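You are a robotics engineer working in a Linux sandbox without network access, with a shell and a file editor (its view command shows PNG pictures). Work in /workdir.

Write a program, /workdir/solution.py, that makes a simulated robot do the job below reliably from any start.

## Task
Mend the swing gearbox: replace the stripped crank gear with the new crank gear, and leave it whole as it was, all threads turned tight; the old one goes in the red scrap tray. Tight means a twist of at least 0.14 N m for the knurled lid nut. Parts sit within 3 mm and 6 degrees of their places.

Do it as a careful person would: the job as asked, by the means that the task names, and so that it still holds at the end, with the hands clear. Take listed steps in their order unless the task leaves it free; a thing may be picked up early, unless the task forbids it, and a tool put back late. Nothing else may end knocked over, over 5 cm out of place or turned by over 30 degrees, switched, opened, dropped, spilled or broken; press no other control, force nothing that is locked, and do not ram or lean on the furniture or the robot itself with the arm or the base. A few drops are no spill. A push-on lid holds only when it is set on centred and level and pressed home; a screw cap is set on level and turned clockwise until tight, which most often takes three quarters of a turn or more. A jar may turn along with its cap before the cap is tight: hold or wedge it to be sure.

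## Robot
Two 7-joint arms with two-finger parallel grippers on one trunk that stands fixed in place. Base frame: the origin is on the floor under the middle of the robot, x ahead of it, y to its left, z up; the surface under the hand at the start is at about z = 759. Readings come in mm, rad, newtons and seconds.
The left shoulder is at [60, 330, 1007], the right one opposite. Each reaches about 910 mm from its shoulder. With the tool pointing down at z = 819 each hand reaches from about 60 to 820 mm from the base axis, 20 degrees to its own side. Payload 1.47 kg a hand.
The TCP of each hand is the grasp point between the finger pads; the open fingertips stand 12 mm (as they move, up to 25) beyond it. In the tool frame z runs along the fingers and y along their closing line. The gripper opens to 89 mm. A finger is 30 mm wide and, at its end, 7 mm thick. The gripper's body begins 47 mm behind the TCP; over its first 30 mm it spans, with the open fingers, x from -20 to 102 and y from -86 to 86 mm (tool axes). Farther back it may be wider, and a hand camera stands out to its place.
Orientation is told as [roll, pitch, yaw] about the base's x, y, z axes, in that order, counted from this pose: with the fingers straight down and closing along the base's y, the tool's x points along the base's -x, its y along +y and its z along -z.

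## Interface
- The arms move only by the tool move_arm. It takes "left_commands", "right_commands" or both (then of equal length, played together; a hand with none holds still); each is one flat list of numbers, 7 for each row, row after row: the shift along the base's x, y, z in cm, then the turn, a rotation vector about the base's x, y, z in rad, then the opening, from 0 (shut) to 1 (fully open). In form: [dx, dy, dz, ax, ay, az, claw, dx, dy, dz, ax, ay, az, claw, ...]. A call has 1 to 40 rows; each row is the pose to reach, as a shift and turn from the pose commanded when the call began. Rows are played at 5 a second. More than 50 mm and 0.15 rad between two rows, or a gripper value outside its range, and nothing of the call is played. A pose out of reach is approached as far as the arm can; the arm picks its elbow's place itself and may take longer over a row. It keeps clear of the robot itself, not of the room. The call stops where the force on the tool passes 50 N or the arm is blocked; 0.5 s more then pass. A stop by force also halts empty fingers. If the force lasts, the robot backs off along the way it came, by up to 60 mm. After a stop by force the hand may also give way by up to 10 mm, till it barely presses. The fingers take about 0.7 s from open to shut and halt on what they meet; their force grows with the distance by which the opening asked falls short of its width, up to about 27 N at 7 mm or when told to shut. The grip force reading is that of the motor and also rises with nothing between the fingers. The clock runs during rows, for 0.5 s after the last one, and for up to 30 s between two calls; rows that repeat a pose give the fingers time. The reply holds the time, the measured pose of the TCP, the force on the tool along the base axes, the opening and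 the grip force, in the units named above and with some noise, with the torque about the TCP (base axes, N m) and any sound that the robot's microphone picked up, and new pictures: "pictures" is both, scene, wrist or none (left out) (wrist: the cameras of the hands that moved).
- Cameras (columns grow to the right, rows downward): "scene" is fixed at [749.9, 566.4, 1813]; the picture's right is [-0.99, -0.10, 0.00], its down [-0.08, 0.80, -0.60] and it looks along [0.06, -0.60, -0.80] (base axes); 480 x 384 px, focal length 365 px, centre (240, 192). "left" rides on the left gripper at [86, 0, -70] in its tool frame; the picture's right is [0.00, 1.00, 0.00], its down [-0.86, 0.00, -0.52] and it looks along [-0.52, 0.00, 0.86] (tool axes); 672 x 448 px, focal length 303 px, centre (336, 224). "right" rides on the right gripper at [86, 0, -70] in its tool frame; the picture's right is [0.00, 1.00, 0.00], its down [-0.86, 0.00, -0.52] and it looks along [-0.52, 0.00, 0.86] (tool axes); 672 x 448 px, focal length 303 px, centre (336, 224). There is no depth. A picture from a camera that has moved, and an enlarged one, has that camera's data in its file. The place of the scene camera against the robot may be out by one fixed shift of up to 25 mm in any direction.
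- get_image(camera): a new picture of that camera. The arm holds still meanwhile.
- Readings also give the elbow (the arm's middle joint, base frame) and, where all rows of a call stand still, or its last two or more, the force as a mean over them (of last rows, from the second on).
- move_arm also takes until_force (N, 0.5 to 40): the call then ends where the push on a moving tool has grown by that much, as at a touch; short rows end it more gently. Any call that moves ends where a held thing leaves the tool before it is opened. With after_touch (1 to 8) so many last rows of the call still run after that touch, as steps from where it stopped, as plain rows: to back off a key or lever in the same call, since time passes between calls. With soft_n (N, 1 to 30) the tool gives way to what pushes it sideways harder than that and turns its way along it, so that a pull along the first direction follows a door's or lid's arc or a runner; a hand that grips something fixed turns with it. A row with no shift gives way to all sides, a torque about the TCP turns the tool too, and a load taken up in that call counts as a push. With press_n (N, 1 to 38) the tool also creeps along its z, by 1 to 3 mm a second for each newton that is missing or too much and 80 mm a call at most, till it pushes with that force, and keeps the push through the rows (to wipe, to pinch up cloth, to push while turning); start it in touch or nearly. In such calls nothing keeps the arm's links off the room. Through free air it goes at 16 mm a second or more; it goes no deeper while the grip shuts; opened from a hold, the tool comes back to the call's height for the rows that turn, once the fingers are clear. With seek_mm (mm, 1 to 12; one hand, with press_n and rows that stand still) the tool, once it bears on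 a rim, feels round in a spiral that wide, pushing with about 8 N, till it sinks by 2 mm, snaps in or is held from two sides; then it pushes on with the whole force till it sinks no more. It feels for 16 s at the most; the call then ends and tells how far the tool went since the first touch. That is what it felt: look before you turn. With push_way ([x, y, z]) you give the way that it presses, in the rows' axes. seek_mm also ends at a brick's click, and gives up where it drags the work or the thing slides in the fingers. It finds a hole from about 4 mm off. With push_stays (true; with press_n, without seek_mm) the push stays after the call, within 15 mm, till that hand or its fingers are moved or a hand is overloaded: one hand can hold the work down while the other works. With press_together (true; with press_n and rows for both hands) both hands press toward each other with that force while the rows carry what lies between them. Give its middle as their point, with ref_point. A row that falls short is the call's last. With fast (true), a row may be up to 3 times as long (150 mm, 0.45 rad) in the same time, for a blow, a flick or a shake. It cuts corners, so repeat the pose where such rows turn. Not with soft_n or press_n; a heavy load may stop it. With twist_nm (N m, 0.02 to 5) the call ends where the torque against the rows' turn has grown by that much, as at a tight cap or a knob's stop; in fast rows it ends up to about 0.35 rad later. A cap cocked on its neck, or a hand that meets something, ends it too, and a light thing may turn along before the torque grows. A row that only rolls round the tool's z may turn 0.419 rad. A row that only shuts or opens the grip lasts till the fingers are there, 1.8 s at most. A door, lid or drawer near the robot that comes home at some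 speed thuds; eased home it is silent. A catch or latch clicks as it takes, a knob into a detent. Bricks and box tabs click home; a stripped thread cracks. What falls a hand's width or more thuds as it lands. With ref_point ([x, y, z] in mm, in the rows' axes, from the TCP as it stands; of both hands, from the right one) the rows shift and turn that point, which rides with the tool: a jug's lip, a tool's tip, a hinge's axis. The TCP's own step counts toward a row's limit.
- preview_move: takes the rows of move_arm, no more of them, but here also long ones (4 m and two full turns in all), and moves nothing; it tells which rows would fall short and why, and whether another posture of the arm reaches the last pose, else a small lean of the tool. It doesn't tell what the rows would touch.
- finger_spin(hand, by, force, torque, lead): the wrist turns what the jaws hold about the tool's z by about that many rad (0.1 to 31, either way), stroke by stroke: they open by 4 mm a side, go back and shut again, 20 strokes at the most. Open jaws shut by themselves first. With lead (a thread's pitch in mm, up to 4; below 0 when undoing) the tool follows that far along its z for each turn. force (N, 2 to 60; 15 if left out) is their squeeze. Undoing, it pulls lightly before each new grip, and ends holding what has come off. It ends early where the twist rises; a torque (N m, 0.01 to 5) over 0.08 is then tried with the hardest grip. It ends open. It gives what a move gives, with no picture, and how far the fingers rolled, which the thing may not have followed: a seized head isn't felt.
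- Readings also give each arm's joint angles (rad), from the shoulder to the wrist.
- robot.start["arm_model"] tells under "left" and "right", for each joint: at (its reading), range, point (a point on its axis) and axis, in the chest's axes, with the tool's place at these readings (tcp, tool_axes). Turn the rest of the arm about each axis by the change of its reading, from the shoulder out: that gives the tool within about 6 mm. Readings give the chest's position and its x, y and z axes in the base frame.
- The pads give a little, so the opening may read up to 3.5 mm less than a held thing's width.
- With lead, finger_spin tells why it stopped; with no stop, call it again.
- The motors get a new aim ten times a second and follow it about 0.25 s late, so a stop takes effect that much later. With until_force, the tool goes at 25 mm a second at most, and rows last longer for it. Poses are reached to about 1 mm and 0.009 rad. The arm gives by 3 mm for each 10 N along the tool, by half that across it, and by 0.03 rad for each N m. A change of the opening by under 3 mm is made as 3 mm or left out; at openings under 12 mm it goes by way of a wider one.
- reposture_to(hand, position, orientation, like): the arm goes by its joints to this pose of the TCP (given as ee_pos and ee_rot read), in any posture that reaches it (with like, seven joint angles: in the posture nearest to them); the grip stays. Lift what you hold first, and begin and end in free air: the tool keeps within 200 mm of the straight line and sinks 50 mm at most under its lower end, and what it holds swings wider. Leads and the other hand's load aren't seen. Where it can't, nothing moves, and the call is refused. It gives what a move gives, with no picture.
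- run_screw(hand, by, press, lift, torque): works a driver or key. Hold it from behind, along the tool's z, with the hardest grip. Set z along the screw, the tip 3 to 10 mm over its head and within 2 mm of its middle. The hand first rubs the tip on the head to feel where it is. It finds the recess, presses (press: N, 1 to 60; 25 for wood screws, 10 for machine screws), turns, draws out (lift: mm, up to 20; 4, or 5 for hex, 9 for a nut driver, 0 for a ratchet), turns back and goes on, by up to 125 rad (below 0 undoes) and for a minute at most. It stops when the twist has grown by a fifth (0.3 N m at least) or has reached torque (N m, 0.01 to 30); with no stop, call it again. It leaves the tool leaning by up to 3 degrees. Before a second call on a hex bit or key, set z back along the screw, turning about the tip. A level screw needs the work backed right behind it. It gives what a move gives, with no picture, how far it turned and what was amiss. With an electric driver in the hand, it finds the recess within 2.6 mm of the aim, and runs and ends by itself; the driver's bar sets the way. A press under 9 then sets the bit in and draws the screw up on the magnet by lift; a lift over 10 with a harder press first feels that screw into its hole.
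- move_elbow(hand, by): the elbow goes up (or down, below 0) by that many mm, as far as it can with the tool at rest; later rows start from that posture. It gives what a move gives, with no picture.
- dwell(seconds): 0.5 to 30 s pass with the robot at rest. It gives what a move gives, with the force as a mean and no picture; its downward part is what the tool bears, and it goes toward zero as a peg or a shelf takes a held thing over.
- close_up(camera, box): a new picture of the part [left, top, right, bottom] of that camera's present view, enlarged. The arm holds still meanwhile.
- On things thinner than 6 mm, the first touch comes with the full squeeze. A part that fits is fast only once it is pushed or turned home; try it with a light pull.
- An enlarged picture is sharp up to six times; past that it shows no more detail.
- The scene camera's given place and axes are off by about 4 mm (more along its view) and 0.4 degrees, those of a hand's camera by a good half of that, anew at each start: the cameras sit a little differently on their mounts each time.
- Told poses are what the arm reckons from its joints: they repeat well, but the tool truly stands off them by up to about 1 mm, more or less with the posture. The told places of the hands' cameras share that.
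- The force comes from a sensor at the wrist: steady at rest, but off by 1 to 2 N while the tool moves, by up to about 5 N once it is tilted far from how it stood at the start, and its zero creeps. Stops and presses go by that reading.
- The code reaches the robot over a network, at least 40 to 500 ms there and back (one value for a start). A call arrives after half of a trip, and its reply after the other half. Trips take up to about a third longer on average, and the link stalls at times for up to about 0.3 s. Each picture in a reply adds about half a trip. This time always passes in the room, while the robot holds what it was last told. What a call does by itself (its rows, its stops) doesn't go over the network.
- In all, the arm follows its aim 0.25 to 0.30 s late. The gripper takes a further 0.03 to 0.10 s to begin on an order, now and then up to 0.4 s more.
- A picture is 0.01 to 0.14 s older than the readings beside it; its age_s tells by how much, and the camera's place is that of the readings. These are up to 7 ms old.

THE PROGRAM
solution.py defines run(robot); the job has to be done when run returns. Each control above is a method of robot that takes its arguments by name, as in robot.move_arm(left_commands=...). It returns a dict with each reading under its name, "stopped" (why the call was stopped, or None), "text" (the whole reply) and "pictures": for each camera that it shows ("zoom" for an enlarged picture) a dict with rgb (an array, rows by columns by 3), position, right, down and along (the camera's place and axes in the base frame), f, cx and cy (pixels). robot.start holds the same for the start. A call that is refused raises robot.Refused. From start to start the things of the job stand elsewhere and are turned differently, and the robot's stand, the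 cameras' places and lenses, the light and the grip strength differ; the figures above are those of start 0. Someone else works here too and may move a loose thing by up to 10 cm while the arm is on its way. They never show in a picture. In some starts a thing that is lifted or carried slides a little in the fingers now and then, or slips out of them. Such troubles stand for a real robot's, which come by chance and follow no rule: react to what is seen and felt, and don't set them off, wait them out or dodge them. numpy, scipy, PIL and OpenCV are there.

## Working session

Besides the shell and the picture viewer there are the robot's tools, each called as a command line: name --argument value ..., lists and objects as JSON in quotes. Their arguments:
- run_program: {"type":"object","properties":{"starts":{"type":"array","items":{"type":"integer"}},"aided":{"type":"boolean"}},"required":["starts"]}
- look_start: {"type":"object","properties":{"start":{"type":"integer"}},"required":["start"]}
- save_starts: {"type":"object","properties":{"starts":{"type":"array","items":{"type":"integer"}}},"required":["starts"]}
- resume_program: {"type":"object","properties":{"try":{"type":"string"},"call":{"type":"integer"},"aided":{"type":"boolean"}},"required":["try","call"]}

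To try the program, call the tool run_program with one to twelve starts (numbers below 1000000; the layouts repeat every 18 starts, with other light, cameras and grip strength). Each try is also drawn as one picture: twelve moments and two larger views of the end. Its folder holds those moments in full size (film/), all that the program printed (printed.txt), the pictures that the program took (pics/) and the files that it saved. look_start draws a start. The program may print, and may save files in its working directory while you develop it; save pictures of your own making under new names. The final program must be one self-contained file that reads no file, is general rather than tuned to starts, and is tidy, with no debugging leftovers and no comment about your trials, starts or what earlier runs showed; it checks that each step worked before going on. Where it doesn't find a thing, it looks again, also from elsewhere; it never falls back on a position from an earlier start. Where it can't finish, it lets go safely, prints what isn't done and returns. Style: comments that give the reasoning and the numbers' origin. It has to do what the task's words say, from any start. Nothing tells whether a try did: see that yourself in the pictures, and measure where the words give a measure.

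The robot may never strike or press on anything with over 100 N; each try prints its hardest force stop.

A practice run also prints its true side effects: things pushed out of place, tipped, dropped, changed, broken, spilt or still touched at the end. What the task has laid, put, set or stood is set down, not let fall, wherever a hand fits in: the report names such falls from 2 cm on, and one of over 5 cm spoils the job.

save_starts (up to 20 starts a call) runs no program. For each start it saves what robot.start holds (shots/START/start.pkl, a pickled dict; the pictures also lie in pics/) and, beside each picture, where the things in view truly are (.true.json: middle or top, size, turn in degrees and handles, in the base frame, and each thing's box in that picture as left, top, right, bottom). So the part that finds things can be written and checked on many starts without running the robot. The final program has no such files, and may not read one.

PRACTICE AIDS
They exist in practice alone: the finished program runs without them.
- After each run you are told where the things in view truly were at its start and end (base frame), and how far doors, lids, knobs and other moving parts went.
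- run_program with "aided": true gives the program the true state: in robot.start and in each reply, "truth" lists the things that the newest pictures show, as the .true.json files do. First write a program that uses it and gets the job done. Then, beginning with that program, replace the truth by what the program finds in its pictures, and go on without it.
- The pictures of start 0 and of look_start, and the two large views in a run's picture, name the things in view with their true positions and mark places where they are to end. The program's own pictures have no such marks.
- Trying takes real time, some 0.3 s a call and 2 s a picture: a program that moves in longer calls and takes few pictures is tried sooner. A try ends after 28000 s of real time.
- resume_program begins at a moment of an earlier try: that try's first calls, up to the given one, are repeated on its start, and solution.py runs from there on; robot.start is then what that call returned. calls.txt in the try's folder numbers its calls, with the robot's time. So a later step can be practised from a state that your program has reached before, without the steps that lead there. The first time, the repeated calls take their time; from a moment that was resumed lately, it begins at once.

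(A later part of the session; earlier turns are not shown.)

```bash
cd /workdir && cat src/c_bench.py src/d_arm.py
```

```text
# ---------------------------------------------------------------------------------------------
# What stands where
# ---------------------------------------------------------------------------------------------

class Bench:
    """The bench as heights on a grid in the gearbox frame, with the poses of the loose things."""

    CELL, HALF = 2, 450

    def __init__(self, frame, views):
        self.frame, self.level, self.where = frame, frame.p[2], {}
        across = np.arange(-self.HALF, self.HALF + 1, self.CELL)
        x, y = np.meshgrid(across, across, indexing='ij')
        self.cells = frame(np.dstack([x, y, 0 * x]).reshape(-1, 3)).reshape(x.shape + (3,))
        self.housing = np.zeros(x.shape, np.float32)
        for x0, x1, y0, y1, top in HOUSING:
            self.housing[(x >= x0) & (x <= x1) & (y >= y0) & (y <= y1)] = top
        for x0, y0, top in PINS:
            self.housing[np.hypot(x - x0, y - y0) <= 2.6] = top
        self.known = self.within(self.housing > 0, 25)  # 25 mm for its shadow
        self.beside = self.within(self.housing > 0, 70) & ~self.known
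        self.learn(views)

    def distance(self, mask):
        """For each cell, how far the nearest cell of the mask is."""
        return self.CELL * cv2.distanceTransform(np.uint8(~mask), cv2.DIST_L2, 5)

    def within(self, mask, radius):
        return self.distance(mask) <= radius

    def learn(self, views):
        """Notes where these views show bare bench top, and what that leaves unexplained."""
        for view in views:
            # The room's floor can have the bench's colour, but a sharp step lies between them:
            # so the bench is what is pale, smooth and in one piece with the gearbox's surroundings.
            logs = np.log(view.sample(np.float32(view.rgb), self.cells) + 6) - view.white
            tone = logs.mean(2)
            smooth = ndimage.gaussian_gradient_magnitude(tone, 1.5) < .012
            pale = (tone > -.5) & (np.ptp(ndimage.gaussian_filter(logs, (1, 1, 0)), axis=2) < .15)
            patches = ndimage.label(ndimage.binary_opening(smooth & pale, iterations=3))[0]
            counts = np.bincount(patches[self.beside], minlength=patches.max() + 1)
            counts[0] = 0
            self.known |= self.within((counts > 300)[patches], 4) & view.sees(self.cells, 3)
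        # Stains and specks under 24 mm are no obstacles, and pale patches elsewhere are no bench.
        patches = ndimage.label(~self.within(~self.within(self.known, 12), 12))[0]
        self.top = patches == patches[self.index(self.frame.p)]
        # Between the robot and the bench is only air. Anything else that isn't known counts as
        # an obstacle, and where it is over 110 mm across, as a tall one (or the bench's end).
        bearing = np.int32(np.degrees(np.arctan2(self.cells[..., 1], self.cells[..., 0])))
        ranges, front = length(self.cells[..., :2]), np.full(361, np.inf)
        np.minimum.at(front, bearing[self.top], ranges[self.top])
        self.clutter = ~self.top & (ranges > ndimage.maximum_filter1d(front, 5, mode='wrap')[bearing] + 30)
        self.tall = self.within(self.distance(~self.clutter) > 55, 60)
        self.beyond = self.tall | ~(self.top | self.clutter)

    def index(self, points):
        cells = np.rint((self.frame.local(points)[..., :2] + self.HALF) / self.CELL).astype(int)
        cells = np.clip(cells, 0, len(self.housing) - 1)
        return cells[..., 0], cells[..., 1]

    def footprint(self, thing, pose):
        points, heights = pose(thing.shape.points), np.zeros_like(self.housing)
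        np.maximum.at(heights, self.index(points), points[:, 2] - self.level)
        return ndimage.grey_closing(heights, 3)

    def note(self, thing, pose):
        """Notes where a thing was seen, which also accounts for the bench that it hides."""
        self.where[thing] = pose
        if np.abs(pose(thing.shape.middle)[2] - self.level) < 20:
            self.known |= self.within(self.footprint(thing, pose) > 0, 8)
            self.learn([])

    def block(self, point):
        """Notes that something unseen stands at this place."""
        self.known &= length(self.cells - point) > 30
        self.learn([])

    def solids(self, without=None):
        return np.max([self.housing] + [self.footprint(thing, pose)
                                        for thing, pose in self.where.items() if thing is not without], 0)

    def obstacles(self, without=None, margin=4, tall=500):
        """Heights to keep above, widened by margin. Small unknown things count as 30 mm high."""
        heights = np.maximum(self.solids(without), np.where(self.tall, tall, 30 * self.clutter))
        size = 2 * (margin // self.CELL) + 1
        return cv2.dilate(np.float32(heights), cv2.getStructuringElement(cv2.MORPH_ELLIPSE, (size, size)))

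    def gap(self, heights, points):
        """By how much the lowest of these points clears the heights."""
        return (points[..., 2] - self.level - heights[self.index(points)]).min(-1)

    def supports(self, part):
        """The broad surfaces on which a part could lie; a pose off by 2 mm still meets them."""
        return ndimage.grey_erosion(self.solids(part), 3)

    def bias(self, thing, near):
        """A function that rates places for a thing's middle: not off the bench, within a solid or
        in mid-air, and rather near the given point and away from the furniture."""
        solids, size = self.solids(thing), thing.bulk + 1
        low = ndimage.grey_erosion(solids, 3)
        high = ndimage.grey_dilation(solids, size) + 1.6 * thing.bulk
        odds = -.15 * self.within(self.tall, 20) - (self.distance(self.top) > 40)

        def rate(points):
            cells, heights = self.index(points), points[:, 2] - self.level
            return (odds[cells] - ((heights < low[cells]) | (heights > high[cells]))
                    - .0005 * length((points - near)[:, :2]))
        return rate

    def doubt(self, part):
        """A function that rates how unlikely it is for the part to lie in a pose: in mid-air, or
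        sunk into something."""
        supports, props = self.supports(part), ndimage.grey_dilation(self.solids(part), 3)

        def rate(pose):
            if part is LID and length(self.frame.local(pose(part.shape.middle)) - 48 * UP) < 9:
                return 2.  # that is the open box itself, which has the lid's size and colour
            points = pose(part.shape.points)
            amiss = max(self.gap(props, points), -self.gap(supports, points))
            return np.clip(.03 * (amiss - 3), 0, .3)
        return rate

    def rest(self, part, pose):
        """A seen pose made tidy: level if it nearly is, and lying on what is under it."""
        shape = part.shape
        level = pose.tilt < 2.5 / shape.radius
        if isinstance(shape, Shell):
            axes = turn(UP, pose.heading) if level else pose.R
        else:  # a round part's y is taken level, as the best line to close the fingers along
            axes = self.frame.R if level else \
                turn(UP, np.arctan2(pose.axis[1], pose.axis[0])) @ turn(Y, pose.tilt)
        pose = pose.about(shape.middle, axes)
        gap = self.gap(self.supports(part), pose(shape.points))
        return pose + UP * (-gap if abs(gap) < 4.5 else 0)

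    def room(self, floor, without):
        """For each cell of the bench top (floor 0) or the tray's floor, the free room round it."""
        return self.distance(~self.top | (np.abs(self.solids(without) - floor) > 2))


# ---------------------------------------------------------------------------------------------
# An arm with its camera
# ---------------------------------------------------------------------------------------------

STRETCH = 640  # from the shoulder to the wrist's hinge; the arm is straight at 649
TWIST = 2.65  # the last joint ends at 3.1 either way; the elbow's swing adds up to 0.4
LEAN = 1.15  # leant further, the gripper's body would meet the bench before the fingertips
GENTLE = 3  # the least touch that stands out from the 1 to 2 N misread in motion


class Arm:
    def __init__(self, robot, side):
        self.robot, self.side, self.sign = robot, side, 1 if side == 'left' else -1
        self.shoulder = np.array(robot.start['chest position']) + [60, 330 * self.sign, 0]
        self.held = self.load = None  # the part in the fingers, and its pose in the tool frame
        self.width = self.release = OPEN  # its width between them, and the opening that lets go
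        self.snapped = False  # whether a snap was heard since this was last cleared
        self.white = self.shift = None  # the camera's calibration
        self.read(robot.start)
        self.claw = self.opening / OPEN
        picture = robot.start['pictures'][side]
        axes = np.array([picture['right'], picture['down'], picture['along']]).T
        self.mount = self.tool.inverse() * Pose(picture['position'], axes)
        self.lens = picture['f'], np.array([picture['cx'], picture['cy']])

    def read(self, reply):
        """Takes in a reply's readings, and notices if the held part is gone."""
        turned = Rotation.from_euler('xyz', reply[self.side + '_ee_rot']).as_matrix()
        self.tool = Pose(reply[self.side + '_ee_pos'], turned @ DOWN)
        self.opening = reply[self.side + '_width']
        self.roll = self.sign * reply[self.side + '_joint angles'][6]
        self.stopped = reply.get('stopped') or ''
        self.snapped |= bool(re.search('heard: .*snap', reply.get('text', '')))
        if self.held and ('left the tool' in self.stopped or self.opening < 6 < self.width):
            self.held = None
            raise Setback('it slipped out of the fingers')

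    def body(self, opening):
        """Points all over the hand and its load, in the tool frame."""
        load = [self.load(self.held.shape.points)] if self.held else []
        return np.vstack([hand_points(round(opening))] + load)

    # Reach

    def bearing(self, point):
        return np.arctan2(point[..., 1] - self.shoulder[1], point[..., 0] - self.shoulder[0])

    def twist(self, tool):
        """About where the last joint stands: zero with the camera pointing away from the arm."""
        return wrap(yaw_and_lean(tool)[0] - self.bearing(tool.p) - PI)

    def stretch(self, tool):
        """The wrist's hinge lies 247 mm behind the TCP and 76 mm off the tool's axis (arm model)."""
        way = tool.p - 247 * tool.axis - self.shoulder
        return np.hypot((way * tool.axis).sum(-1), length(np.cross(way, tool.axis)) - 76)

    def reaches(self, tool):
        """Whether the hand gets to these poses, and to 60 mm over them."""
        stretch = np.maximum(self.stretch(tool), self.stretch(tool + 60 * UP))
        return (stretch < STRETCH) & (np.abs(self.twist(tool)) < TWIST) & (tool.tilt > PI - LEAN)

    def drawn_in(self, tool):
        """This pose, brought as much nearer to the shoulder as it takes to reach it."""
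        nearer = tool + np.arange(0, 300, 2)[:, None] * (turn(UP, self.bearing(tool.p)) @ -X)
        return nearer[np.argmax(self.stretch(nearer) < STRETCH)]

    # Motion

    def route(self, goals, step, angle=.14):
        """Poses through these goals in steps that fit a row, with a halt at each goal."""
        start, poses = self.tool, []
        twist = self.roll + wrap(self.twist(start) - self.roll)
        for goal in goals:
            (yaw, lean), (last_yaw, last_lean) = yaw_and_lean(start), yaw_and_lean(goal)
            sweep = wrap(last_yaw - yaw)
            twist += sweep - wrap(self.bearing(goal.p) - self.bearing(start.p))
            if abs(twist) > PI and abs(sweep) > .3:  # the short way would pass the joint's end
                sweep, twist = sweep - 2 * PI * np.sign(twist), wrap(twist)
            count = 1 + int(max(length(goal.p - start.p) / step,
                                (abs(sweep) + length(last_lean - lean)) / angle))
            poses += [Pose(start.p + share * (goal.p - start.p),
                           hand_axes(yaw + share * sweep, lean + share * (last_lean - lean)))
                      for share in np.arange(1, count + 1) / count] + [goal]
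            start = goal
        return poses

    def commands(self, poses):
        """Rows are reckoned from the measured pose, so that errors don't add up."""
        rows = [[*(pose.p - self.tool.p) / 10,
                 *Rotation.from_matrix(pose.R @ self.tool.R.T).as_rotvec(), self.claw]
                for pose in poses]
        return {self.side + '_commands': np.ravel(rows).tolist()}

    def play(self, poses, **options):
        for first in range(0, len(poses), 40):
            reply = self.robot.move_arm(**self.commands(poses[first:first + 40]), **options)
            self.read(reply)
            if 'out of reach' in reply['text']:
                self.stopped = 'out of reach'
            if self.stopped:
                return

    def move(self, *goals, opening=None):
        """Through free air."""
        if opening is not None:
            self.claw = min(opening / OPEN, 1)
        # Carried at 125 mm/s, a part that slips out is not flung along and tipped over.
        self.play(self.route(goals, step=25 if self.held else 45))
        if self.stopped:
            raise Setback('the arm was stopped: ' + self.stopped)

    def misses(self, goal):
        """How far the tool is from a goal: distance and angle."""
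        angle = Rotation.from_matrix(goal.R @ self.tool.R.T).magnitude()
        return length(goal.p - self.tool.p), angle

    def align(self, goal):
        """Gets there exactly. The joints' play leaves an error of about 1 mm, which repeats as
        long as the hand comes from the same side: so it backs off and comes again."""
        for _ in range(3):
            distance, angle = self.misses(goal)
            if distance < .5 and angle < .008:
                return
            self.move(goal * Pose(-8 * UP), goal)
        distance, angle = self.misses(goal)
        if distance > 3 or angle > .05:
            raise Setback('the hand does not get there')

    def feel(self, goal, force=GENTLE):
        """Goes slowly toward a goal until it touches, and tells how far short it stopped. Since
        the force is misread in motion, a touch only counts when another go gets no farther."""
        for _ in range(4):
            before = self.tool.p
            self.play(self.route([goal], step=3), until_force=force)
            if not self.stopped or length(self.tool.p - before) < 1:
                break
        return self.misses(goal)[0]

    def press(self, force, **options):
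        self.play([self.tool] * 3, press_n=force, **options)

    def set_jaws(self, opening):
        self.claw = min(opening / OPEN, 1)
        self.play([self.tool] * 3)

    def spin(self, **options):
        """Turns the nut stroke by stroke until that stops, which takes several calls. Tells how
        far the fingers have rolled."""
        rolled = 0
        for _ in range(8):
            reply = self.robot.finger_spin(hand=self.side, **options)
            self.read(reply)
            self.claw = self.opening / OPEN
            rolled += sum(map(float, re.findall(r'rolled: (-?[\d.]+)', reply['text'])))
            if self.stopped:
                break
        return rolled

    def can_follow(self, goals):
        poses = self.route(goals, step=150, angle=.5)[:40]
        return 'fall short' not in self.robot.preview_move(**self.commands(poses))['text']

    # Camera

    def snapshot(self):
        return self.robot.get_image(camera=self.side)['pictures'][self.side], self.tool, self.opening

    def view(self, picture, tool, opening):
        return View(picture, self.white, tool, opening, self.shift)

    def close_up(self, point, zoom):
        focal, centre = self.lens
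        seen = (self.tool * self.mount).local(point)
        half = centre / zoom
        corner = np.clip(centre + focal * seen[:2] / seen[2], half, 2 * centre - half) - half
        box = np.concatenate([corner, corner + 2 * half]).astype(int).tolist()
        picture = self.robot.close_up(camera=self.side, box=box)['pictures']['zoom']
        return self.view(picture, self.tool, self.opening)
```

```bash
cd /workdir && sed -n 1,380p src/e_job.py
```

```text
# ---------------------------------------------------------------------------------------------
# Ways to hold a part
# ---------------------------------------------------------------------------------------------

def plain_grip(part, spin):
    """The tool's pose in the part's frame for the grip from above in which the part is fitted."""
    return Pose(UP * part.grip_height, hand_axes(spin))


@functools.lru_cache(None)
def slanted_grips(part):
    """For each of the part's holds: all tool poses (in the part's frame) that put the pads on it
    without fouling the rest of the part, their width, and a cost for being shallow, thin or off centre."""
    found = []
    for point, closing, width in part.holds:
        spins = around(16)[:8] if isinstance(part.shape, Round) and closing is Y else [0]
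        square = turn(swing(Y, closing)) @ DOWN
        spin, slant, flip, aside, depth = grid(spins, around(48), [0, PI],
                                               [0, -6, 6, -11, 11], [14, 9, 5, 3]).T
        axes = turn(UP, spin) @ turn(closing, slant) @ square @ turn(UP, flip)
        tip = fingertip(width)
        grips = Pose(point, axes) * Pose(np.stack([-aside, 0 * aside, depth - tip], 1))
        x, y, z = np.moveaxis(grips.inverse()(part.shape.points[::3]), -1, 0)
        fouled = z < -35  # the gripper's body begins at z = -47
        for low, high in finger_blocks(width + 16) + [[-2, 0, 0], [2, 2, 2]]:
            fouled |= (np.abs(x) < high[0]) & (np.abs(y) < high[1]) & (z < high[2])  \
                & (np.abs(y) > width / 2 + 2)
        clear = ~fouled.any(1)
        cost = (aside / 13) ** 2 + (2.6 / depth) ** 2 + .3 * (width < 6)
        found.append((grips[clear], width, cost[clear]))
    return found


def toppled(part, ups):
    """If a part is let go with one of these directions pointing up, the one that ends up so."""
    arms = part.shape.points - part.shape.points.mean(0)
    for _ in range(400):  # a degree at a time, it falls away from its lowest point
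        lowest = arms[(ups @ arms.T).argmin(1)]
        ups = unit(ups + .0175 * unit(lowest - ups * (lowest * ups).sum(1)[:, None]))
    return ups


@functools.lru_cache(None)
def rests(part):
    """Directions in a part's frame that may point up when it is let go, and a cost for how far
    from upright it then ends, even if it was tilted 6 degrees more, and how far it has to fall."""
    spins, tilts = grid(around(16), np.radians([0, 8, 16, *range(30, 181, 15)])).T
    ups, steeper = (turn(UP, spins) @ turn(Y, tilts + more) @ UP for more in (0, .1))
    ends = toppled(part, steeper)
    return ups, 3 * np.arccos(ends[:, 2]) + 1.5 * length(swing(ups, ends))


def best_rests(part, grips, opening):
    """For each grip, the best of these ways to set the part down before the hand meets the bench:
    the direction that is then up, and a cost, which is infinite if there is none."""
    ups, costs = rests(part)
    floor = (part.shape.points @ ups.T).min(0)
    lowest = np.array([(grip(hand_points(opening)) @ ups.T).min(0) for grip in grips])
    lean = np.arccos(np.clip(-grips.axis @ ups.T, -1, 1))
    costs = np.where((lowest < floor + 1.5) | (lean > LEAN), np.inf, costs + lean ** 2 / 2)
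    return ups[costs.argmin(1)], costs.min(1)


# ---------------------------------------------------------------------------------------------
# The job
# ---------------------------------------------------------------------------------------------

BENCH_GUESS = np.array([550., 0., 759.])  # the middle of the robot's reach, at the told height
SEEN = .95  # a thing scores 1.2 to 1.8 where it is (see judge), and far less where it isn't
GLIMPSED = .55  # and from 0.7 on where fingers or the gearbox hide or shade some of it
SPARE = 12  # room under hand and load on their way
APPROACH = 45  # the last stretch to a grip runs straight along the fingers, and begins with a look
TIGHT = .25  # N m on the nut: well over the 0.14 asked, and under the 0.39 at which the pads slip

# Wide looks: a point on the bench (gearbox frame) and a turn of the hand. The first round covers
# the work place, the others see behind the gearbox and farther out.
LOOKS = [[(-175, 0, 0), (-50, 0, 0), (75, 0, 0)],
         [(120, 40, PI), (-80, -40, PI)],
         [(-40, -120, PI / 2), (-40, 160, -PI / 2), (-230, 0, -PI / 2), (140, -80, PI / 2)]]


class Job:
    def __init__(self, robot):
        self.robot = robot
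        self.arms = [Arm(robot, 'left'), Arm(robot, 'right')]
        self.main = self.arm = None  # the arm that does the job, and the one now at work
        self.frame = self.bench = None
        self.spin = 0  # the main hand's yaw at the gearbox, in the gearbox frame
        self.spare = SPARE
        self.failed = []  # tool poses at which a grip has gone wrong
        self.home = {}  # each part's pose in the gearbox, as measured before it is taken off

    def steps(self):
        return [('find the gearbox, the tray and the new gear', self.survey),
                ('pull the knob off', lambda: self.take_off(KNOB)),
                ('unscrew the lid nut', lambda: self.take_off(NUT)),
                ('lift the lid off', lambda: self.take_off(LID)),
                ('lift the worm wheel out', lambda: self.take_off(WHEEL)),
                ('put the stripped gear into the scrap tray', self.scrap),
                ('fit the new crank gear', lambda: self.put_on(NEW_GEAR)),
                ('fit the worm wheel', lambda: self.put_on(WHEEL)),
                ('fit the lid', lambda: self.put_on(LID)),
                ('screw the lid nut tight', lambda: self.put_on(NUT)),
                ('push the knob home', lambda: self.put_on(KNOB))]

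    def persist(self, task, step):
        """Does a step. After a setback it sets aside what it holds and begins the step anew."""
        for _ in range(7):
            try:
                if self.arm and self.arm.held:
                    self.set_aside()
                return step()
            except Setback as setback:
                print(f'{task}: {setback}; trying again')
        raise Stuck('it went wrong too often')

    # Getting about

    def travel(self, goal, opening=None):
        """Goes to a pose like a string drawn taut over all that is in the way. Low is safe: from
        higher up, a part that slips out rolls farther."""
        arm = self.arm
        if self.bench is None:  # the hands are then still far above everything
            return arm.move(arm.drawn_in(goal), opening=opening)
        points = np.vstack([arm.body(arm.opening), arm.body(opening or arm.opening)])
        # At 22 mm plus the spare it also clears a part that someone has moved to where none is known.
        heights = np.maximum(self.bench.obstacles(tall=30), 22)
        path = [arm.tool] + arm.route([goal], step=5, angle=.05)[:-1]
        lifts = [max(self.spare - self.bench.gap(heights, pose(points)), 0) for pose in path]
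        corners = [arm.drawn_in(path[i] + lifts[i] * UP) for i in upper_hull(lifts)]
        if lifts[0] > 0:
            arm.move(corners[0])
        arm.move(*corners[1:], *([goal] if lifts[-1] > 0 else []), opening=opening)

    def viewpoint(self, point, distance, yaw, opening):
        """A clear pose from which the tool points at a place: from above, or leant if it is far."""
        arm = self.arm
        bearing = arm.bearing(point)
        yaw = bearing + PI + np.clip(wrap(yaw - bearing - PI), -TWIST, TWIST)
        for lean in np.arange(0, .9, .1):
            axes = hand_axes(yaw, turn(UP, bearing) @ -Y * lean)
            pose = Pose(point - distance * axes[:, 2], axes)
            if self.bench:
                gap = self.bench.gap(self.bench.obstacles(tall=30), pose(arm.body(opening)))
                pose = pose + UP * max(0, self.spare + 3 - gap)
            if arm.stretch(pose) < STRETCH:
                break
        return arm.drawn_in(pose)

    def withdraw(self, arm):
        """Takes a hand back beside the trunk, where it is out of the other's way and view."""
        self.arm = arm
        place = arm.shoulder + [190, 90 * arm.sign, 90]
        twist = np.clip(arm.roll, -2, 2)
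        self.travel(Pose(place, hand_axes(arm.bearing(place) + PI + twist)), OPEN)

    def use(self, arm):
        if arm is not self.arm:
            self.withdraw(self.arm)
            self.arm = arm
            if arm.white is None:
                self.look_around(LOOKS[0])

    # Finding things

    def look_around(self, looks):
        """Wide views from 290 mm up. The first ones of a camera also serve to calibrate it."""
        arm, shots = self.arm, []
        for x, y, spin in looks:
            yaw = self.frame.heading + self.spin + spin
            self.travel(self.viewpoint(self.frame([x, y, 0]), 290, yaw, OPEN), OPEN)
            shots.append(arm.snapshot())
        if arm.white is None:
            arm.white = bench_colour(shots[0][0]['rgb'])
            arm.shift = camera_shift([picture for picture, _, _ in shots], shots[0][1])
        views = [arm.view(*shot) for shot in shots]
        if self.bench:
            self.bench.learn(views)
        return views

    def look_closely(self, point, distance, zoom):
        """Three views of a place. The camera rides beside the tool, so turning the hand moves it;
        it then sweeps a circle of 102 mm, which has to keep off the furniture."""
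        views, aim = [], point
        if self.bench:
            roomy = self.bench.cells[~self.bench.within(self.bench.tall, 120)]
            aim = np.append(roomy[np.argmin(length(roomy - point)), :2], point[2])
        for twist in np.array([2.1, 0, -2.1]) * np.copysign(1, self.arm.roll):
            yaw = self.arm.bearing(aim) + PI + twist
            self.travel(self.viewpoint(aim, distance, yaw, OPEN), OPEN)
            views.append(self.arm.close_up(point, zoom))
        return views

    def inspect(self, part, pose, reach, spread, least=GLIMPSED):
        """Fits a part near a pose in one new close view. None if it isn't there like that."""
        view = self.arm.close_up(pose(part.shape.middle), 1.8 if part is LID else 3.3)
        spread = np.array(spread) * [1, 1, 1, 1, 1, part is LID]
        found = fit(part, [view], [pose], reach, spread)[0]
        return found if judge(part, found, [view]) > least else None

    def first_sight(self):
        """The gearbox's rough pose, and the views that show it. If the first pictures don't, the
        hands spread out and turn, so that their fingers hide other parts of the bench."""
        pictures = dict(self.robot.start['pictures'])
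        for attempt in range(3):
            views = [View(pictures[arm.side], bench_colour(pictures[arm.side]['rgb']),
                          arm.tool, arm.opening) for arm in self.arms]
            scene = View(pictures['scene'], bench_colour(pictures['scene']['rgb']))
            floors = BENCH_GUESS[2] + np.arange(-75, 76, 25)
            frame, score = find_gearbox(views + [scene], BENCH_GUESS, 700, floors, 12)
            if score > .25:
                return frame, views
            for arm in self.arms:
                place = arm.shoulder + [400, (150 * attempt - 130) * arm.sign, 130]
                arm.move(Pose(place, hand_axes(arm.bearing(place) + arm.sign * (1 - attempt * 2.))))
                pictures[arm.side] = arm.snapshot()[0]
            pictures['scene'] = self.robot.get_image(camera='scene')['pictures']['scene']
        raise Stuck('the gearbox is nowhere to be seen')

    def choose_arm(self, views):
        """The arm that must reach the gearbox from above and has the least stretch to the rest.
        Its camera best points away from the motor."""
        loose = [blobs(thing, views, self.frame.p, 260, self.frame.p[2], 1)[0] * [1, 1, 0]
                 + UP * self.frame.p[2] for thing in (NEW_GEAR, TRAY)]

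        def cost(choice):
            arm, spin = choice
            at_seats = Pose(self.frame([KNOB.seat, NUT.seat]) + 30 * UP,
                            hand_axes(self.frame.heading + spin))
            stretch = max(arm.stretch(at_seats).max(), arm.stretch(Pose(loose, DOWN)).max())
            return stretch + 1000 * (not arm.reaches(at_seats).all()) + 40 * spin
        self.main, self.spin = min(((arm, spin) for arm in self.arms for spin in (0, PI)), key=cost)

    def measure_gearbox(self, views, rise):
        """Knob and nut sit on the long shaft and the stud, and so give the gearbox frame.
        rise is how far its height may still be off."""
        feet = []
        for part in (KNOB, NUT):
            pose = fit(part, views, [Pose(self.frame(part.seat))], [12, 12, rise],
                       [3, 3, rise / 7, 0, 0, 0])[0]
            if judge(part, pose, views) < .8:  # lower than SEEN, as views from afar differ a little
                raise Setback(f'the {part.name} does not show on the gearbox')
            feet.append(pose.p)
        seen, drawn = feet[0] - feet[1], KNOB.seat - NUT.seat
        axes = turn(UP, np.arctan2(seen[1], seen[0]) - np.arctan2(drawn[1], drawn[0]))
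        self.frame = Pose(np.mean(feet, 0) - axes @ (KNOB.seat + NUT.seat) / 2, axes)

    def touch_bench(self):
        """The bench's height: pictures tell it to 2 mm, a touch with the shut fingers to 0.5."""
        arm, bench = self.arm, self.bench
        spots = bench.cells[::5, ::5][bench.room(0, None)[::5, ::5] > 35]
        spots = spots[np.argsort(length(spots - self.frame.p))]
        tools = Pose(spots + UP * fingertip(0), hand_axes(self.frame.heading + self.spin))
        heights = bench.obstacles()
        for tool in tools[arm.reaches(tools)]:
            if bench.gap(heights, tool(hand_points(0))) > -1:
                self.travel(tool + 15 * UP, 0)
                if 1 < arm.feel(tool + -8 * UP) < 15:
                    return arm.tool.p[2] - fingertip(0)
                break
        return bench.level

    def survey(self):
        self.bench = None
        self.frame, first_views = self.first_sight()
        self.choose_arm(first_views)
        self.withdraw(next(arm for arm in self.arms if arm is not self.main))
        self.arm = self.main
        wide = self.look_around(LOOKS[0])
        floors = self.frame.p[2] + np.arange(-40, 41, 8)
        self.frame, _ = find_gearbox(wide, self.frame.p, 40, floors, 5)
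        close = self.look_closely(self.frame([-8, 0, 85]), 70, 2)
        self.measure_gearbox(close, rise=20)
        self.map_bench(wide)
        self.frame = self.frame + UP * (self.touch_bench() - self.bench.level)
        self.measure_gearbox(close, rise=0)
        self.map_bench(wide)
        self.find_tray(wide)
        self.find(NEW_GEAR, wide)

    def map_bench(self, views):
        self.bench = Bench(self.frame, views)
        for part in (KNOB, NUT, LID, WHEEL, OLD_GEAR):
            self.bench.where[part] = self.frame * Pose(part.seat)

    def sightings(self, thing, views=None):
        """Yields places where the thing may be, each with the wide views so far, looking farther
        as they run out. Those near the hand, which has just missed or lost it, come first."""
        bench, hand, tried = self.bench, self.arm.tool.p, []
        for looks in LOOKS:
            if not (views and looks is LOOKS[0]):
                views = (views or []) + self.look_around(looks)
            for place in blobs(thing, views, self.frame.p, 330, bench.level, 3, bench.bias(thing, hand)):
                if all(length(place - other) > thing.bulk for other in tried):
                    tried.append(place)
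                    yield place, views

    def fit_tray(self, views, place, yaws):
        foot = [place[0], place[1], self.bench.level]
        guesses = [Pose(foot, turn(UP, yaw)) for yaw in yaws]
        poses = fit(TRAY, views, guesses, [30, 30, 0], [8, 8, 0, 0, 0, .15], keep=2)
        score, pose = max(((judge(TRAY, pose, views), pose) for pose in poses), key=lambda x: x[0])
        self.bench.where.pop(TRAY, None)
        if score > .8:
            self.bench.note(TRAY, pose)
        return TRAY in self.bench.where

    def tray_in_place(self):
        """Whether a new picture shows the tray about where it was."""
        pose = self.bench.where[TRAY]
        return self.fit_tray([self.arm.view(*self.arm.snapshot())], pose.p, [pose.heading])

    def find_tray(self, views=None):
        for place, views in self.sightings(TRAY, views):
            if self.fit_tray(views, place, around(36)[:18]):
                return
        raise Stuck('the scrap tray is nowhere to be seen')

    def find(self, part, views=None):
        """Searches for a part, wherever and whichever way up it lies. A poor match is only taken
        once all other places have been tried."""
        bench, best, best_score = self.bench, None, GLIMPSED
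        self.spare = SPARE + 1.5 * part.bulk  # until it is found, it may lie on top of anything
        for place, _ in self.sightings(part, views):
            close = self.look_closely(place, *((160, 1.5) if part is LID else (80, 3)))
            place, = blobs(part, close, place, 2 * part.bulk, bench.level, 1, bench.bias(part, place))
            pose, score = recognise(part, close, place, bench.doubt(part))
            if score > best_score:
                best, best_score = pose, score
            if score > SEEN:
                break
        if best is None:
            raise Stuck(f'the {part.name} is nowhere to be seen')
        self.spare = SPARE
        bench.note(part, bench.rest(part, best))

    def locate(self, part):
        if part not in self.bench.where:
            self.find(part)
        return self.bench.where[part]

    # Planning

    def on_pin(self, part, pose):
        offset = self.frame.local(pose.p) - part.seat
        return length(offset[:2]) < 3 and -4 < offset[2] < part.pin - part.seat[2] + 1 and pose.tilt < .1

    def clear_grips(self, part, tools, opening, width, margin):
        """At which of these tool poses the hand can come down and shut without touching anything."""
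        heights, clear = self.bench.obstacles(part, margin), np.ones(len(tools.p), bool)
        for back, jaws in [(0, width)] + [(back, opening) for back in np.linspace(0, APPROACH, 4)]:
            points = (tools[clear] * Pose(-back * UP))(hand_points(jaws))
            clear[clear] = self.bench.gap(heights, points) > 1
        return clear

    def failures(self, tools):
        """How often a grip like each of these has gone wrong, so that another is tried next."""
        counts = np.zeros(len(tools.p))
        for tool in self.failed:
            counts += (length(tools.p - tool.p) < 10) & (np.abs(tools.R - tool.R).max((1, 2)) < .5)
        return counts

    def plain_way(self, part):
        """The plain grip in which the main arm can take the part as it stands, or None."""
        arm, pose = self.main, self.locate(part)
        if self.on_pin(part, pose):
            return plain_grip(part, self.spin)
        if not pose.upright:
            return None
        grips = plain_grip(part, self.spin + (around(24) if part is not LID else np.zeros(1)))
        grips = grips[arm.reaches(pose * grips) & (self.failures(pose * grips) < 2)]
        turning = arm.twist(pose * grips) - arm.twist(self.frame * plain_grip(part, self.spin))
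        costs = np.abs(turning) + 6 * self.failures(pose * grips)
        for margin in (10, 4):
            clear = self.clear_grips(part, pose * grips, part.opening, part.width, margin)
            if clear.any():
                return grips[clear][np.argmin(costs[clear])]
        return None

    def slanted_ways(self, part):
```

```bash
cd /workdir && sed -n '381,$p' src/e_job.py
```

```text
        """Ways to take a part as it lies and set it down more upright or nearer, best first."""
        pose, ways = self.locate(part), []
        for arm in self.arms:
            for grips, width, costs in slanted_grips(part):
                reached = arm.reaches(pose * grips)
                grips, costs = grips[reached], costs[reached] + .6 * (arm is not self.main)
                costs = costs + 3 * self.failures(pose * grips)
                # In a tight corner the fingers come with less room to spare, at a cost.
                for spare, margin, extra in ((16, 6, 0), (12, 2, .4), (8, 0, 1)):
                    opening = round(width + spare)
                    clear = self.clear_grips(part, pose * grips, opening, width, margin)
                    if clear.any():
                        ups, cost = best_rests(part, grips[clear], opening)
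                        cost += costs[clear] + extra + (PI - (pose * grips[clear]).tilt) ** 2 / 2
                        best = peaks(grips[clear].R.reshape(-1, 9), -cost, .25, 12)
                        ways += [(cost[i], arm, grips[clear][i], opening, width, ups[i]) for i in best]
                    grips, costs = grips[~clear], costs[~clear]
        return [way[1:] for way in sorted(ways, key=lambda way: way[0])]

    def resting_place(self, arm, part, grip, opening, up, origin, floor=0):
        """The best pose in which to let go of a part, with its direction `up` pointing up: on the
        bench or, with floor, in the tray. origin is the tool's pose from which it is carried."""
        bench, shape = self.bench, part.shape
        room, pitch = bench.room(floor, part), 2 if floor else 6
        spots = bench.cells[::pitch, ::pitch][room[::pitch, ::pitch] > part.bulk]
        spots = spots[length(spots - self.frame.p) < 330]
        tilted = Pose([0, 0, 0], turn(swing(up, UP)))
        lowest = shape.points[np.argmin(shape.points @ up)]
        foot = -tilted(shape.middle) * [1, 1, 0] + UP * (floor - lowest @ up)
        poses = Pose(spots[:, None], turn(UP, self.frame.heading + around(24))) * (tilted + foot)
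        poses = poses[arm.reaches(poses * grip)]
        tools = poses * grip
        # It needs room as it is let go, and also once it has toppled over its lowest point.
        end, = toppled(part, up[None])
        fallen = Pose([0, 0, 0]).about(lowest, turn(swing(end, up)))
        sample = shape.points[::len(shape.points) // 60]
        free = room[bench.index(poses(np.vstack([sample, fallen(sample)])))].min(1)
        # A short, low carry with little turning, to a roomy place that is well within reach, and
        # away from the bench's edges: a round part that slips out on the way rolls on by 150 mm.
        way = origin.p + np.linspace(0, 1, 8)[:, None, None] * (tools.p - origin.p)
        under_way = bench.obstacles(part, part.bulk, 30)[bench.index(way)].mean(0)
        to_edge = bench.distance(bench.beyond)[bench.index(poses.p)]
        cost = (length(tools.p - origin.p) * (1 + under_way / 40)
                + 15 * np.abs(arm.twist(tools) - arm.twist(origin))
                + 6 * np.maximum(35 - free, 0) + np.maximum(arm.stretch(tools) - 570, 0)
                + 1.5 * np.maximum(150 - to_edge, 0) + 6 * np.maximum(60 - to_edge, 0))
        if not floor:
            next_grip = Pose(poses.p + UP * part.grip_height, poses.R @ hand_axes(self.spin))
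            handy = self.main.stretch(Pose(next_grip.p + 60 * UP, DOWN)) < STRETCH - 5
            if end[2] < .95:  # the grip that stands it up will have the camera beyond its top
                camera = bench.index(poses(fallen(85 * UP)))
                cost += 6 * np.maximum(70 - bench.distance(bench.housing > 30)[camera], 0)
            elif part is LID and up[2] > .95:
                handy = self.main.reaches(next_grip)
            cost += 1000 * ~handy
        heights, points = bench.obstacles(part, 6), hand_points(opening)
        for i in np.argsort(np.where(free > 6, cost, np.inf))[:min(500, (free > 6).sum())]:
            if bench.gap(heights, tools[i](points)) > .5:
                return poses[i]
        return None

    # Handling

    def take(self, part, grip, opening, width):
        """Looks at the part once more from close by, grips it and lifts it free."""
        arm, bench = self.arm, self.bench
        pose = bench.where[part]
        self.failed.append(pose * grip)
        self.travel(pose * grip * Pose(-APPROACH * UP), opening)
        loose = 0 if pose.upright else .06
        pose = self.inspect(part, pose, [8, 8, 0], [2, 2, 15 * loose, loose, loose, .05])
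        del bench.where[part]
        if pose is None:
            raise Setback(f'the {part.name} is not where it was')
        pinned = self.on_pin(part, pose)
        if pinned and part not in self.home:
            self.home[part] = pose
        tool = pose * grip
        arm.move(tool * Pose(-30 * UP))
        arm.align(tool * Pose(-30 * UP))
        if arm.feel(tool, force=5) > 4:
            arm.move(arm.tool * Pose(-30 * UP))
            raise Setback(f'the fingers met something on their way to the {part.name}')
        if part is NUT and pinned:
            arm.spin(by=-30, lead=-.8, force=30)
            if 'come off' not in arm.stopped:
                arm.set_jaws(opening)
                raise Setback('the nut has not come off its thread')
            pose = pose + UP * (arm.tool.p[2] - tool.p[2])
        arm.set_jaws(0)
        if abs(arm.opening - width) > 4:
            arm.set_jaws(opening)
            arm.move(arm.tool * Pose(-30 * UP))
            raise Setback(f'the fingers did not close on the {part.name}')
        load = arm.tool.inverse() * pose
        arm.held, arm.load = part, load + Y * (grip.inverse().p - load.p)  # the fingers centre it
        arm.width, arm.release = width, opening
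        rise = self.frame.p[2] + part.pin + 6 - pose.p[2] if pinned else 10
        # The knob takes 5 N to pull off; three times that means that the part is caught.
        if arm.feel(arm.tool + UP * rise, force=16) > 4:
            self.let_go(part, None)
            raise Setback(f'the {part.name} is caught')
        self.failed.clear()

    def let_go(self, part, pose):
        """Opens and backs away. pose is where the part stays, or None if that has to be seen."""
        arm = self.arm
        arm.held = None
        arm.set_jaws(arm.release)
        if pose is not None:
            self.bench.where[part] = pose
        arm.move(arm.tool * Pose(-APPROACH * UP))

    def set_down(self, pose):
        """Lowers the held part until it is felt to rest, and only then lets go."""
        arm, part = self.arm, self.arm.held
        tool = pose * arm.load.inverse()
        self.travel(tool + 25 * UP)
        if arm.feel(tool + -10 * UP) > 10 + 12:  # more than it could have slid in the fingers
            self.bench.block(pose.p)
            raise Setback(f'something is in the way under the {part.name}')
        # From under 10 degrees even the slim knob and nut fall onto their feet.
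        self.let_go(part, self.bench.rest(part, Pose(pose.p, turn(swing(pose.axis, UP)) @ pose.R))
                    if pose.tilt < .17 else None)

    def set_aside(self):
        """Sets the held part down on a free place of the bench."""
        arm, part = self.arm, self.arm.held
        grip = arm.load.inverse()
        ups, _ = best_rests(part, grip[None], arm.release)
        pose = self.resting_place(arm, part, grip, arm.release, ups[0], arm.tool)
        if pose is None:
            raise Stuck(f'there is no room to set the {part.name} down')
        self.set_down(pose)

    def shift(self, part):
        """Takes a part that has fallen over or is out of the main arm's plain reach, in whatever
        grip and hand will do, and sets it down as upright and handy as that grip allows."""
        for arm, grip, opening, width, up in self.slanted_ways(part)[:60]:
            tool = self.bench.where[part] * grip
            pose = self.resting_place(arm, part, grip, opening, up, tool)
            if pose is None:
                continue
            self.use(arm)
            goals = [tool * Pose(-APPROACH * UP), tool, tool + 60 * UP, pose * grip + 60 * UP, pose * grip]
            if arm.can_follow(goals):
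                self.take(part, grip, opening, width)
                return self.set_down(pose)
        del self.bench.where[part]
        raise Setback(f'there is no way to take hold of the {part.name}')

    def make_ready(self, part, on_bench=False):
        """Sees to it that the part stands where the main arm can take it; returns that grip."""
        for _ in range(4):  # one shift turns a part by about 90 degrees
            grip = self.plain_way(part)
            if grip is not None and not (on_bench and self.locate(part).p[2] > self.bench.level + 2):
                return grip
            self.shift(part)
        raise Setback(f'the {part.name} will not stand up')

    def pick_up(self, part):
        grip = self.make_ready(part)
        self.use(self.main)
        self.take(part, grip, part.opening, part.width)

    def insert(self, part, home):
        """Slips the held part onto its pin, down to its seat or to where it has to be driven."""
        arm = self.arm
        axes = home.R @ hand_axes(self.spin)
        seat = home.p[2]
        tip = seat + part.pin - part.seat[2]

        def tool_at(height):
            return Pose([*home.p[:2], height] - axes @ arm.load.p, axes)

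        def foot():
            return (arm.tool * arm.load).p[2]

        def check_grip():
            """A part slides in the fingers along its own axis, if at all."""
            pose = self.inspect(part, arm.tool * arm.load, [0, 0, 8], [.4, .4, 3, .03, .03, 0])
            if pose is None or pose.tilt > .09:
                raise Setback(f'the {part.name} does not sit straight in the fingers')
            arm.load = arm.tool.inverse() * pose

        self.travel(tool_at(max(tip, self.frame.p[2] + PINS[-1][2]) + 14))
        check_grip()
        arm.feel(tool_at(tip + 4))
        arm.align(tool_at(foot()))
        # A gear on the teeth of the other is 6 mm too high. The nut's thread begins 3.5 mm over its
        # seat and the knob's snap 2 mm, and on the tips of their pins they are at least 9 mm high.
        enough = seat + (6 if part in (NUT, KNOB) else 3)
        arm.feel(tool_at(seat - 3))
        if foot() > enough:
            arm.press(6, seek_mm=3)
            arm.feel(arm.tool + UP * (seat - 3 - foot()))
        if foot() > enough:
            check_grip()
        if foot() > enough:
            arm.feel(arm.tool + UP * (tip + 6 - foot()), force=16)
            raise Setback(f'the {part.name} does not go down on its pin')

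    def tighten(self):
        """Returns whether the nut ran down its four turns of thread and then took the torque."""
        arm = self.arm
        arm.held = None  # the jaws let go of it between the strokes
        rolled = arm.spin(by=30, lead=.8, force=25, torque=TIGHT)
        slipped_at = re.search(r'at about ([\d.]+) N m', arm.stopped)  # weak pads give up earlier
        torque = float(slipped_at[1]) if slipped_at else TIGHT * ('rose to the torque' in arm.stopped)
        return rolled > 15 and torque > .18

    def push_knob(self):
        """Returns whether the knob snapped home. Push fits take up to 30 N."""
        for force in (15, 20, 30):
            if not self.arm.snapped:
                self.arm.press(force, seek_mm=3)
        return self.arm.snapped

    # The steps

    def take_off(self, part):
        if self.on_pin(part, self.locate(part)):
            self.pick_up(part)
            self.set_aside()
        self.make_ready(part, on_bench=True)

    def scrap(self):
        arm, bench = self.main, self.bench
        if TRAY not in bench.where:
            self.find_tray()
        self.pick_up(OLD_GEAR)
        yaw = yaw_and_lean(arm.tool)[0]
        self.travel(self.viewpoint(bench.where[TRAY].p, 80, yaw, arm.opening))
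        if not self.tray_in_place():
            raise Setback('the tray is not where it was')
        # To reach a far tray the hand leans, and the gear comes down on its rim first.
        for lean in (0, .2, -.2, .4, -.4, .6, -.6):
            grip = arm.load.inverse()
            up = turn(grip.R[:, 1], lean) @ UP
            pose = self.resting_place(arm, OLD_GEAR, grip, OLD_GEAR.opening, up, arm.tool, TRAY_FLOOR)
            if pose is not None:
                break
        else:
            raise Setback('the tray is out of reach')
        self.set_down(pose)
        place = self.locate(OLD_GEAR)(OLD_GEAR.shape.middle)
        self.travel(self.viewpoint(place, 130, yaw_and_lean(self.arm.tool)[0], OPEN), OPEN)
        if self.inspect(OLD_GEAR, bench.where[OLD_GEAR], [8, 8, 0], [2, 2, 0, 0, 0, 0], SEEN) is None:
            self.find(OLD_GEAR)
        if not self.tray_in_place():
            self.find_tray()
        offset = bench.where[TRAY].local(bench.where[OLD_GEAR](OLD_GEAR.shape.middle))
        if (np.abs(offset) > [42, 32, 28]).any():
            raise Setback('the stripped gear does not lie in the tray')

    def put_on(self, part):
        arm = self.main
        home = self.home.get(OLD_GEAR if part is NEW_GEAR else part) or self.frame * Pose(part.seat)
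        self.pick_up(part)
        arm.snapped = False
        self.insert(part, home)
        fast = self.tighten() if part is NUT else self.push_knob() if part is KNOB else True
        self.let_go(part, home)
        self.travel(home * plain_grip(part, self.spin) + APPROACH * UP, part.opening)
        pose = self.inspect(part, home, [0, 0, 8], [.5, .5, 3, .04, .04, .03], SEEN)
        if pose is None or length(pose.p - home.p) > 3.5 or pose.tilt > .07:
            del self.bench.where[part]
            raise Setback(f'the {part.name} does not sit right')
        if not fast:
            raise Setback(f'the {part.name} is not fast')

    def finish(self):
        """Leaves the hands empty and clear, whatever has happened."""
        for step in (self.set_aside, lambda: self.withdraw(self.arm)):
            try:
                if self.arm and (self.arm.held or step != self.set_aside):
                    step()
            except (Setback, Stuck, self.robot.Refused) as trouble:
                print(f'While clearing away: {trouble}')


def run(robot):
    job = Job(robot)
    steps = job.steps()
    try:
        while steps:
            job.persist(*steps[0])
            steps.pop(0)
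        print('The gearbox is mended.')
    except (Stuck, robot.Refused) as trouble:
        print(f'Giving up: {trouble}. Not done: ' + '; '.join(task for task, _ in steps) + '.')
    job.finish()
```

```bash
cd /workdir && cat dev/hook.py && cat dev/drophook.py && cat dev/oj.py && cat /tmp/d.py; cat lg.sh ev.sh; ls runs | tail -30
```

```text
# ======================= DEV HOOK =======================
import pickle as _pickle, time as _time, traceback as _tb
np.set_printoptions(suppress=True,precision=2,linewidth=220)
_DEPTH=[0]; _PICS=[]; _TR={}; _CALLS=[0]; _CLOCK=[0]; _STAT=[]
_NAMES={'knob':'swing knob','lid nut':'knurled lid nut','lid':'gearbox lid','worm wheel':'worm wheel','stripped crank gear':'stripped crank gear','new crank gear':'new crank gear','scrap tray':'red scrap tray'}
def _log(*a):
    with open('log.txt','a') as f: print(' '*_DEPTH[0]+' '.join(map(str,a)),file=f)
def _fmt(x):
    if isinstance(x,Thing): return x.name
    if isinstance(x,Arm): return x.side
    if isinstance(x,Pose):
        if x.p.ndim>1: return 'poses'
        if x.R[2,2]<-.3:
            y,l=yaw_and_lean(x); return f'<{x.p.round(1)} yaw {np.degrees(y):.0f} lean {np.degrees(length(l)):.0f}>'
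        return f'<{x.p.round(1)} hd {np.degrees(x.heading):.0f} tilt {np.degrees(x.tilt):.1f}>'
    if isinstance(x,View): return 'v'
    if isinstance(x,(list,tuple)): return '['+','.join(_fmt(y) for y in x[:6])+']'
    if isinstance(x,(float,np.floating)): return f'{x:.2f}'
    if callable(x): return 'f'
    return str(x)[:60]
class _Proxy:
    def __init__(s,r): s._r=r; s.start=r.start; s.Refused=r.Refused; _TR.update({o['name']:o for o in r.start.get('truth') or []})
    def __getattr__(s,n):
        f=getattr(s._r,n)
        def g(**k):
            r=f(**k); _CALLS[0]+=1; _CLOCK[0]=r.get('clock',_CLOCK[0])
            _TR.update({o['name']:o for o in r.get('truth') or []})
            side=k.get('hand') or ('left' if 'left_commands' in k else 'right' if 'right_commands' in k else None)
            for c,p in (r.get('pictures') or {}).items():
                q=dict(p); q['png']=cv2.imencode('.jpg',q.pop('rgb')[:,:,::-1],[1,95])[1]
                a=[a for a in _JOB[0].arms if a.side==k.get('camera')]
                _PICS.append(dict(tag=str(_CALLS[0]),pic=q,tool=a and (a[0].tool.p,a[0].tool.R),width=a and a[0].opening,truth=r.get('truth'),side=k.get('camera')))
                _log(f'#{_CALLS[0]} pic {len(_PICS)-1}')
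            if side and n!='preview_move':
                extra=[x[:170] for x in r['text'].split('\n') if x and not x.startswith(('left_','right_','chest','clock','left joints','right joints'))]
                o={a:b for a,b in k.items() if 'commands' not in a and a!='hand'}
                rows=len(k.get(side+'_commands',[]))//7
                _log(f'#{_CALLS[0]} t{r["clock"]} {side[0]} {rows}r',_fmt(Pose(r[side+'_ee_pos'],Rotation.from_euler('xyz',r[side+'_ee_rot']).as_matrix()@DOWN)),'F',np.array(r[side+'_ft_force']),'w',r[side+'_width'],'j',np.array(r[side+'_joint angles'][4:]),o or '',extra or '')
            elif n=='preview_move': _log(f'#{_CALLS[0]} preview',r['text'][:150].replace('\n',' '))
            return r
        return g
_JOB=[None]
def _wrap(cls,n):
    f=getattr(cls,n)
    def g(s,*a,**k):
        _log('>',n,*map(_fmt,a),k or ''); _DEPTH[0]+=1; t=_time.process_time()
        try: r=f(s,*a,**k)
        except Exception as e:
            _DEPTH[0]-=1; _log('!',n,repr(e)); raise
        _DEPTH[0]-=1
        t=_time.process_time()-t
        if r is not None or t>3: _log('<',n,_fmt(r),f'{t:.1f}s',_err(a[0],r) if n=='inspect' and r is not None else '')
        return r
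    setattr(cls,n,g)
def _err(part,pose):
    o=_TR.get(_NAMES[part.name])
    return '' if o is None else f'ERR {pose(part.shape.middle)-np.array(o["centre"])}'
for _n in 'survey first_sight measure_gearbox touch_bench find_tray fit_tray find inspect plain_way resting_place take let_go set_down set_aside shift insert tighten push_knob take_off scrap put_on withdraw'.split():
    if hasattr(Job,_n): _wrap(Job,_n)
_judge=judge
def judge(thing,pose,views):
    s=_judge(thing,pose,views)
    import sys
    who=sys._getframe(1).f_code.co_name
    if who!='merit': _log('judge',who,thing.name,f'{s:.2f}',_fmt(pose),_err(thing,pose))
    return s
_recognise=recognise
def recognise(thing,views,middle,doubt):
    p,s=_recognise(thing,views,middle,doubt); _log('recognise',thing.name,middle,f'{s:.2f}',_fmt(p),_err(thing,p)); return p,s
_init=Job.__init__
def _i(s,robot): _JOB[0]=s; _init(s,robot)
Job.__init__=_i
_run=run
def run(robot):
    try: _run(_Proxy(robot))
    except Exception:
        _log(_tb.format_exc()); print(_tb.format_exc()[-600:])
    finally:
        j=_JOB[0]
        _pickle.dump(_PICS,open('pics.pkl','wb'))
        _pickle.dump(dict(cal={a.side:(a.white,a.shift) for a in j.arms},frame=j.frame and (j.frame.p,j.frame.R)),open('state.pkl','wb'))
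        print('calls',_CALLS[0],'clock',_CLOCK[0],'cpu',round(_time.process_time()))

# ---- forced drops (dev only) ----
_DROP=dict(p=.45,n=8,parts=None,chain=.15)
_SEED=0
_rng=[None]; _dropped=[]
_move=Arm.move
def _dmove(s,*goals,opening=None):
    if _rng[0] is None: _rng[0]=np.random.default_rng(int(s.robot.start['pictures']['scene']['rgb'].sum())+_SEED)
    r=_rng[0]
    if s.held and _DROP['n']>0 and length((goals[-1].p-s.tool.p)[:2])>30 and (not _DROP['parts'] or s.held.name in _DROP['parts']) and r.random()<(_DROP['chain'] if s.held.name in _dropped else _DROP['p']):
        _DROP['n']-=1; _dropped.append(s.held.name)
        poses=s.route(goals,step=25)[:40]; k=r.integers(0,len(poses)-1)
        poses=poses[:k+3]
        rows=np.array(s.commands(poses)[s.side+'_commands']).reshape(-1,7); rows[k:,6]=min(1,(s.opening+12)/OPEN)
        name=s.held.name; s.held=None
        s.read(s.robot.move_arm(**{s.side+'_commands':rows.ravel().tolist()})); s.claw=0; s.play([s.tool]*4)
        _log('FORCED DROP',name,_JOB[0].frame.local(poses[k].p))
        raise Setback('dropped')
    return _move(s,*goals,opening=opening)
Arm.move=_dmove
def _persist(self,task,step):
    n=0; out=[]
    try:
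        while n<7:
            try:
                if self.arm and self.arm.held: self.set_aside()
                return step()
            except Setback as e:
                out.append(str(e)); n+=str(e)!='dropped'
        raise Stuck('too often')
    finally:
        del _dropped[:]
        if out: print(task+':','; '.join(out))
Job.persist=_persist
exec(open('dev/hv.py').read())
class Fake:
    class Refused(Exception): pass
    def __init__(s,start): s.start=pickle.load(open(f'shots/{start}/start.pkl','rb'))
    def preview_move(s,**k): return {'text':''}
def ojob(d,main):
    P,vw,F=hload(d); st=int(d.split('start')[-1])%18
    j=Job(Fake(st)); j.frame=F; j.main=j.arm=j.arms[main=='right']
    j.map_bench([vw(i) for i in range(3)])
    j.fit_tray([vw(i) for i in range(3)],np.array(tr(P[0],'tray')['centre']),around(36)[:18])
    return j,P,vw,F
def put(j,part,xy,R=None):
    j.bench.note(part,Pose([*xy,j.bench.level],j.frame.R if R is None else R))
exec(open('dev/oj.py').read())
def show(j,part,n=5):
    t=time.time(); W=j.slanted_ways(part); print(len(W),round(time.time()-t,1))
    for arm,g,o,w,up in W[:n]:
        tool=j.bench.where[part]*g; t=time.time(); r=j.resting_place(arm,part,g,o,up,tool)
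        print(' ',arm.side,g.p,'w',w,o,'tilt',round(np.degrees(np.arccos(up[2]))),'lean',round(np.degrees(PI-tool.tilt)),r and (j.frame.local(r.p).round(),round(np.degrees(PI-(r*g).tilt))),round(time.time()-t,1))
j,P,vw,F=ojob('runs/036_start1','right')
put(j,KNOB,(521,-220)); put(j,NUT,(613,-26)); put(j,NEW_GEAR,(674,16))
views=[vw(i) for i in (29,30,31)]
p,s=recognise(LID,views,np.array([576.18,-24.2,774.2]),j.bench.doubt(LID))
j.bench.note(LID,j.bench.rest(LID,p)); show(j,LID)
j,P,vw,F=ojob('runs/036_start2','left')
put(j,NUT,(586,74)); put(j,NEW_GEAR,(439,-19))
j.bench.note(LID,Pose([347.6,-114,775],turn(UP,np.radians(49))@DOWN)); show(j,LID,8)
#!/bin/bash
# lg.sh dir from-pattern nlines
L=$1/log.txt; n=$(grep -nE "${2:-^> survey}" $L | sed -n ${4:-1}p | cut -d: -f1)
tail -n +$n $L | sed -E 's/ j \[[^]]*\]//; s/; the commanded pose[^]]*//; s/the force on the tool changed by as much as was asked/TOUCH/; s/stopped in row ([0-9]+) \([a-z]+ hand\):/stop\1/; s/ +/ /2g' | grep -vE " pic |^ *< inspect|^ *> inspect" | cut -c1-200 | head -${3:-60}
#!/bin/bash
# ev.sh dir pattern nlines [nth]: events only
L=$1/log.txt; n=$(grep -nE "${2:-FORCED}" $L | sed -n ${4:-1}p | cut -d: -f1)
tail -n +$n $L | grep -vE "^ *#[0-9]+ t|^ *[<>] (inspect|plain_way|resting_place|let_go|set_aside|find)|^ *! (set_down|set_aside|put_on|take_off|scrap)" | awk '/ pic [0-9]+$/{p=p" "$NF; next}{if(p)print "pics"p; p=""; print}' | sed -E 's/^ +//; s/ +/ /g' | cut -c1-170 | head -${3:-40}
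032_start1
032_start10
032_start4
032_start5
032_start6
032_start7
032_start8
032_start9
033_start5
034_start11
035_start10
035_start12
035_start13
035_start14
035_start15
035_start16
035_start17
035_start9
036_start0
036_start1
036_start2
036_start3
037_start4
038_start4
038_start6
038_start7
039_start4
039_start6
039_start8
039_start9
```

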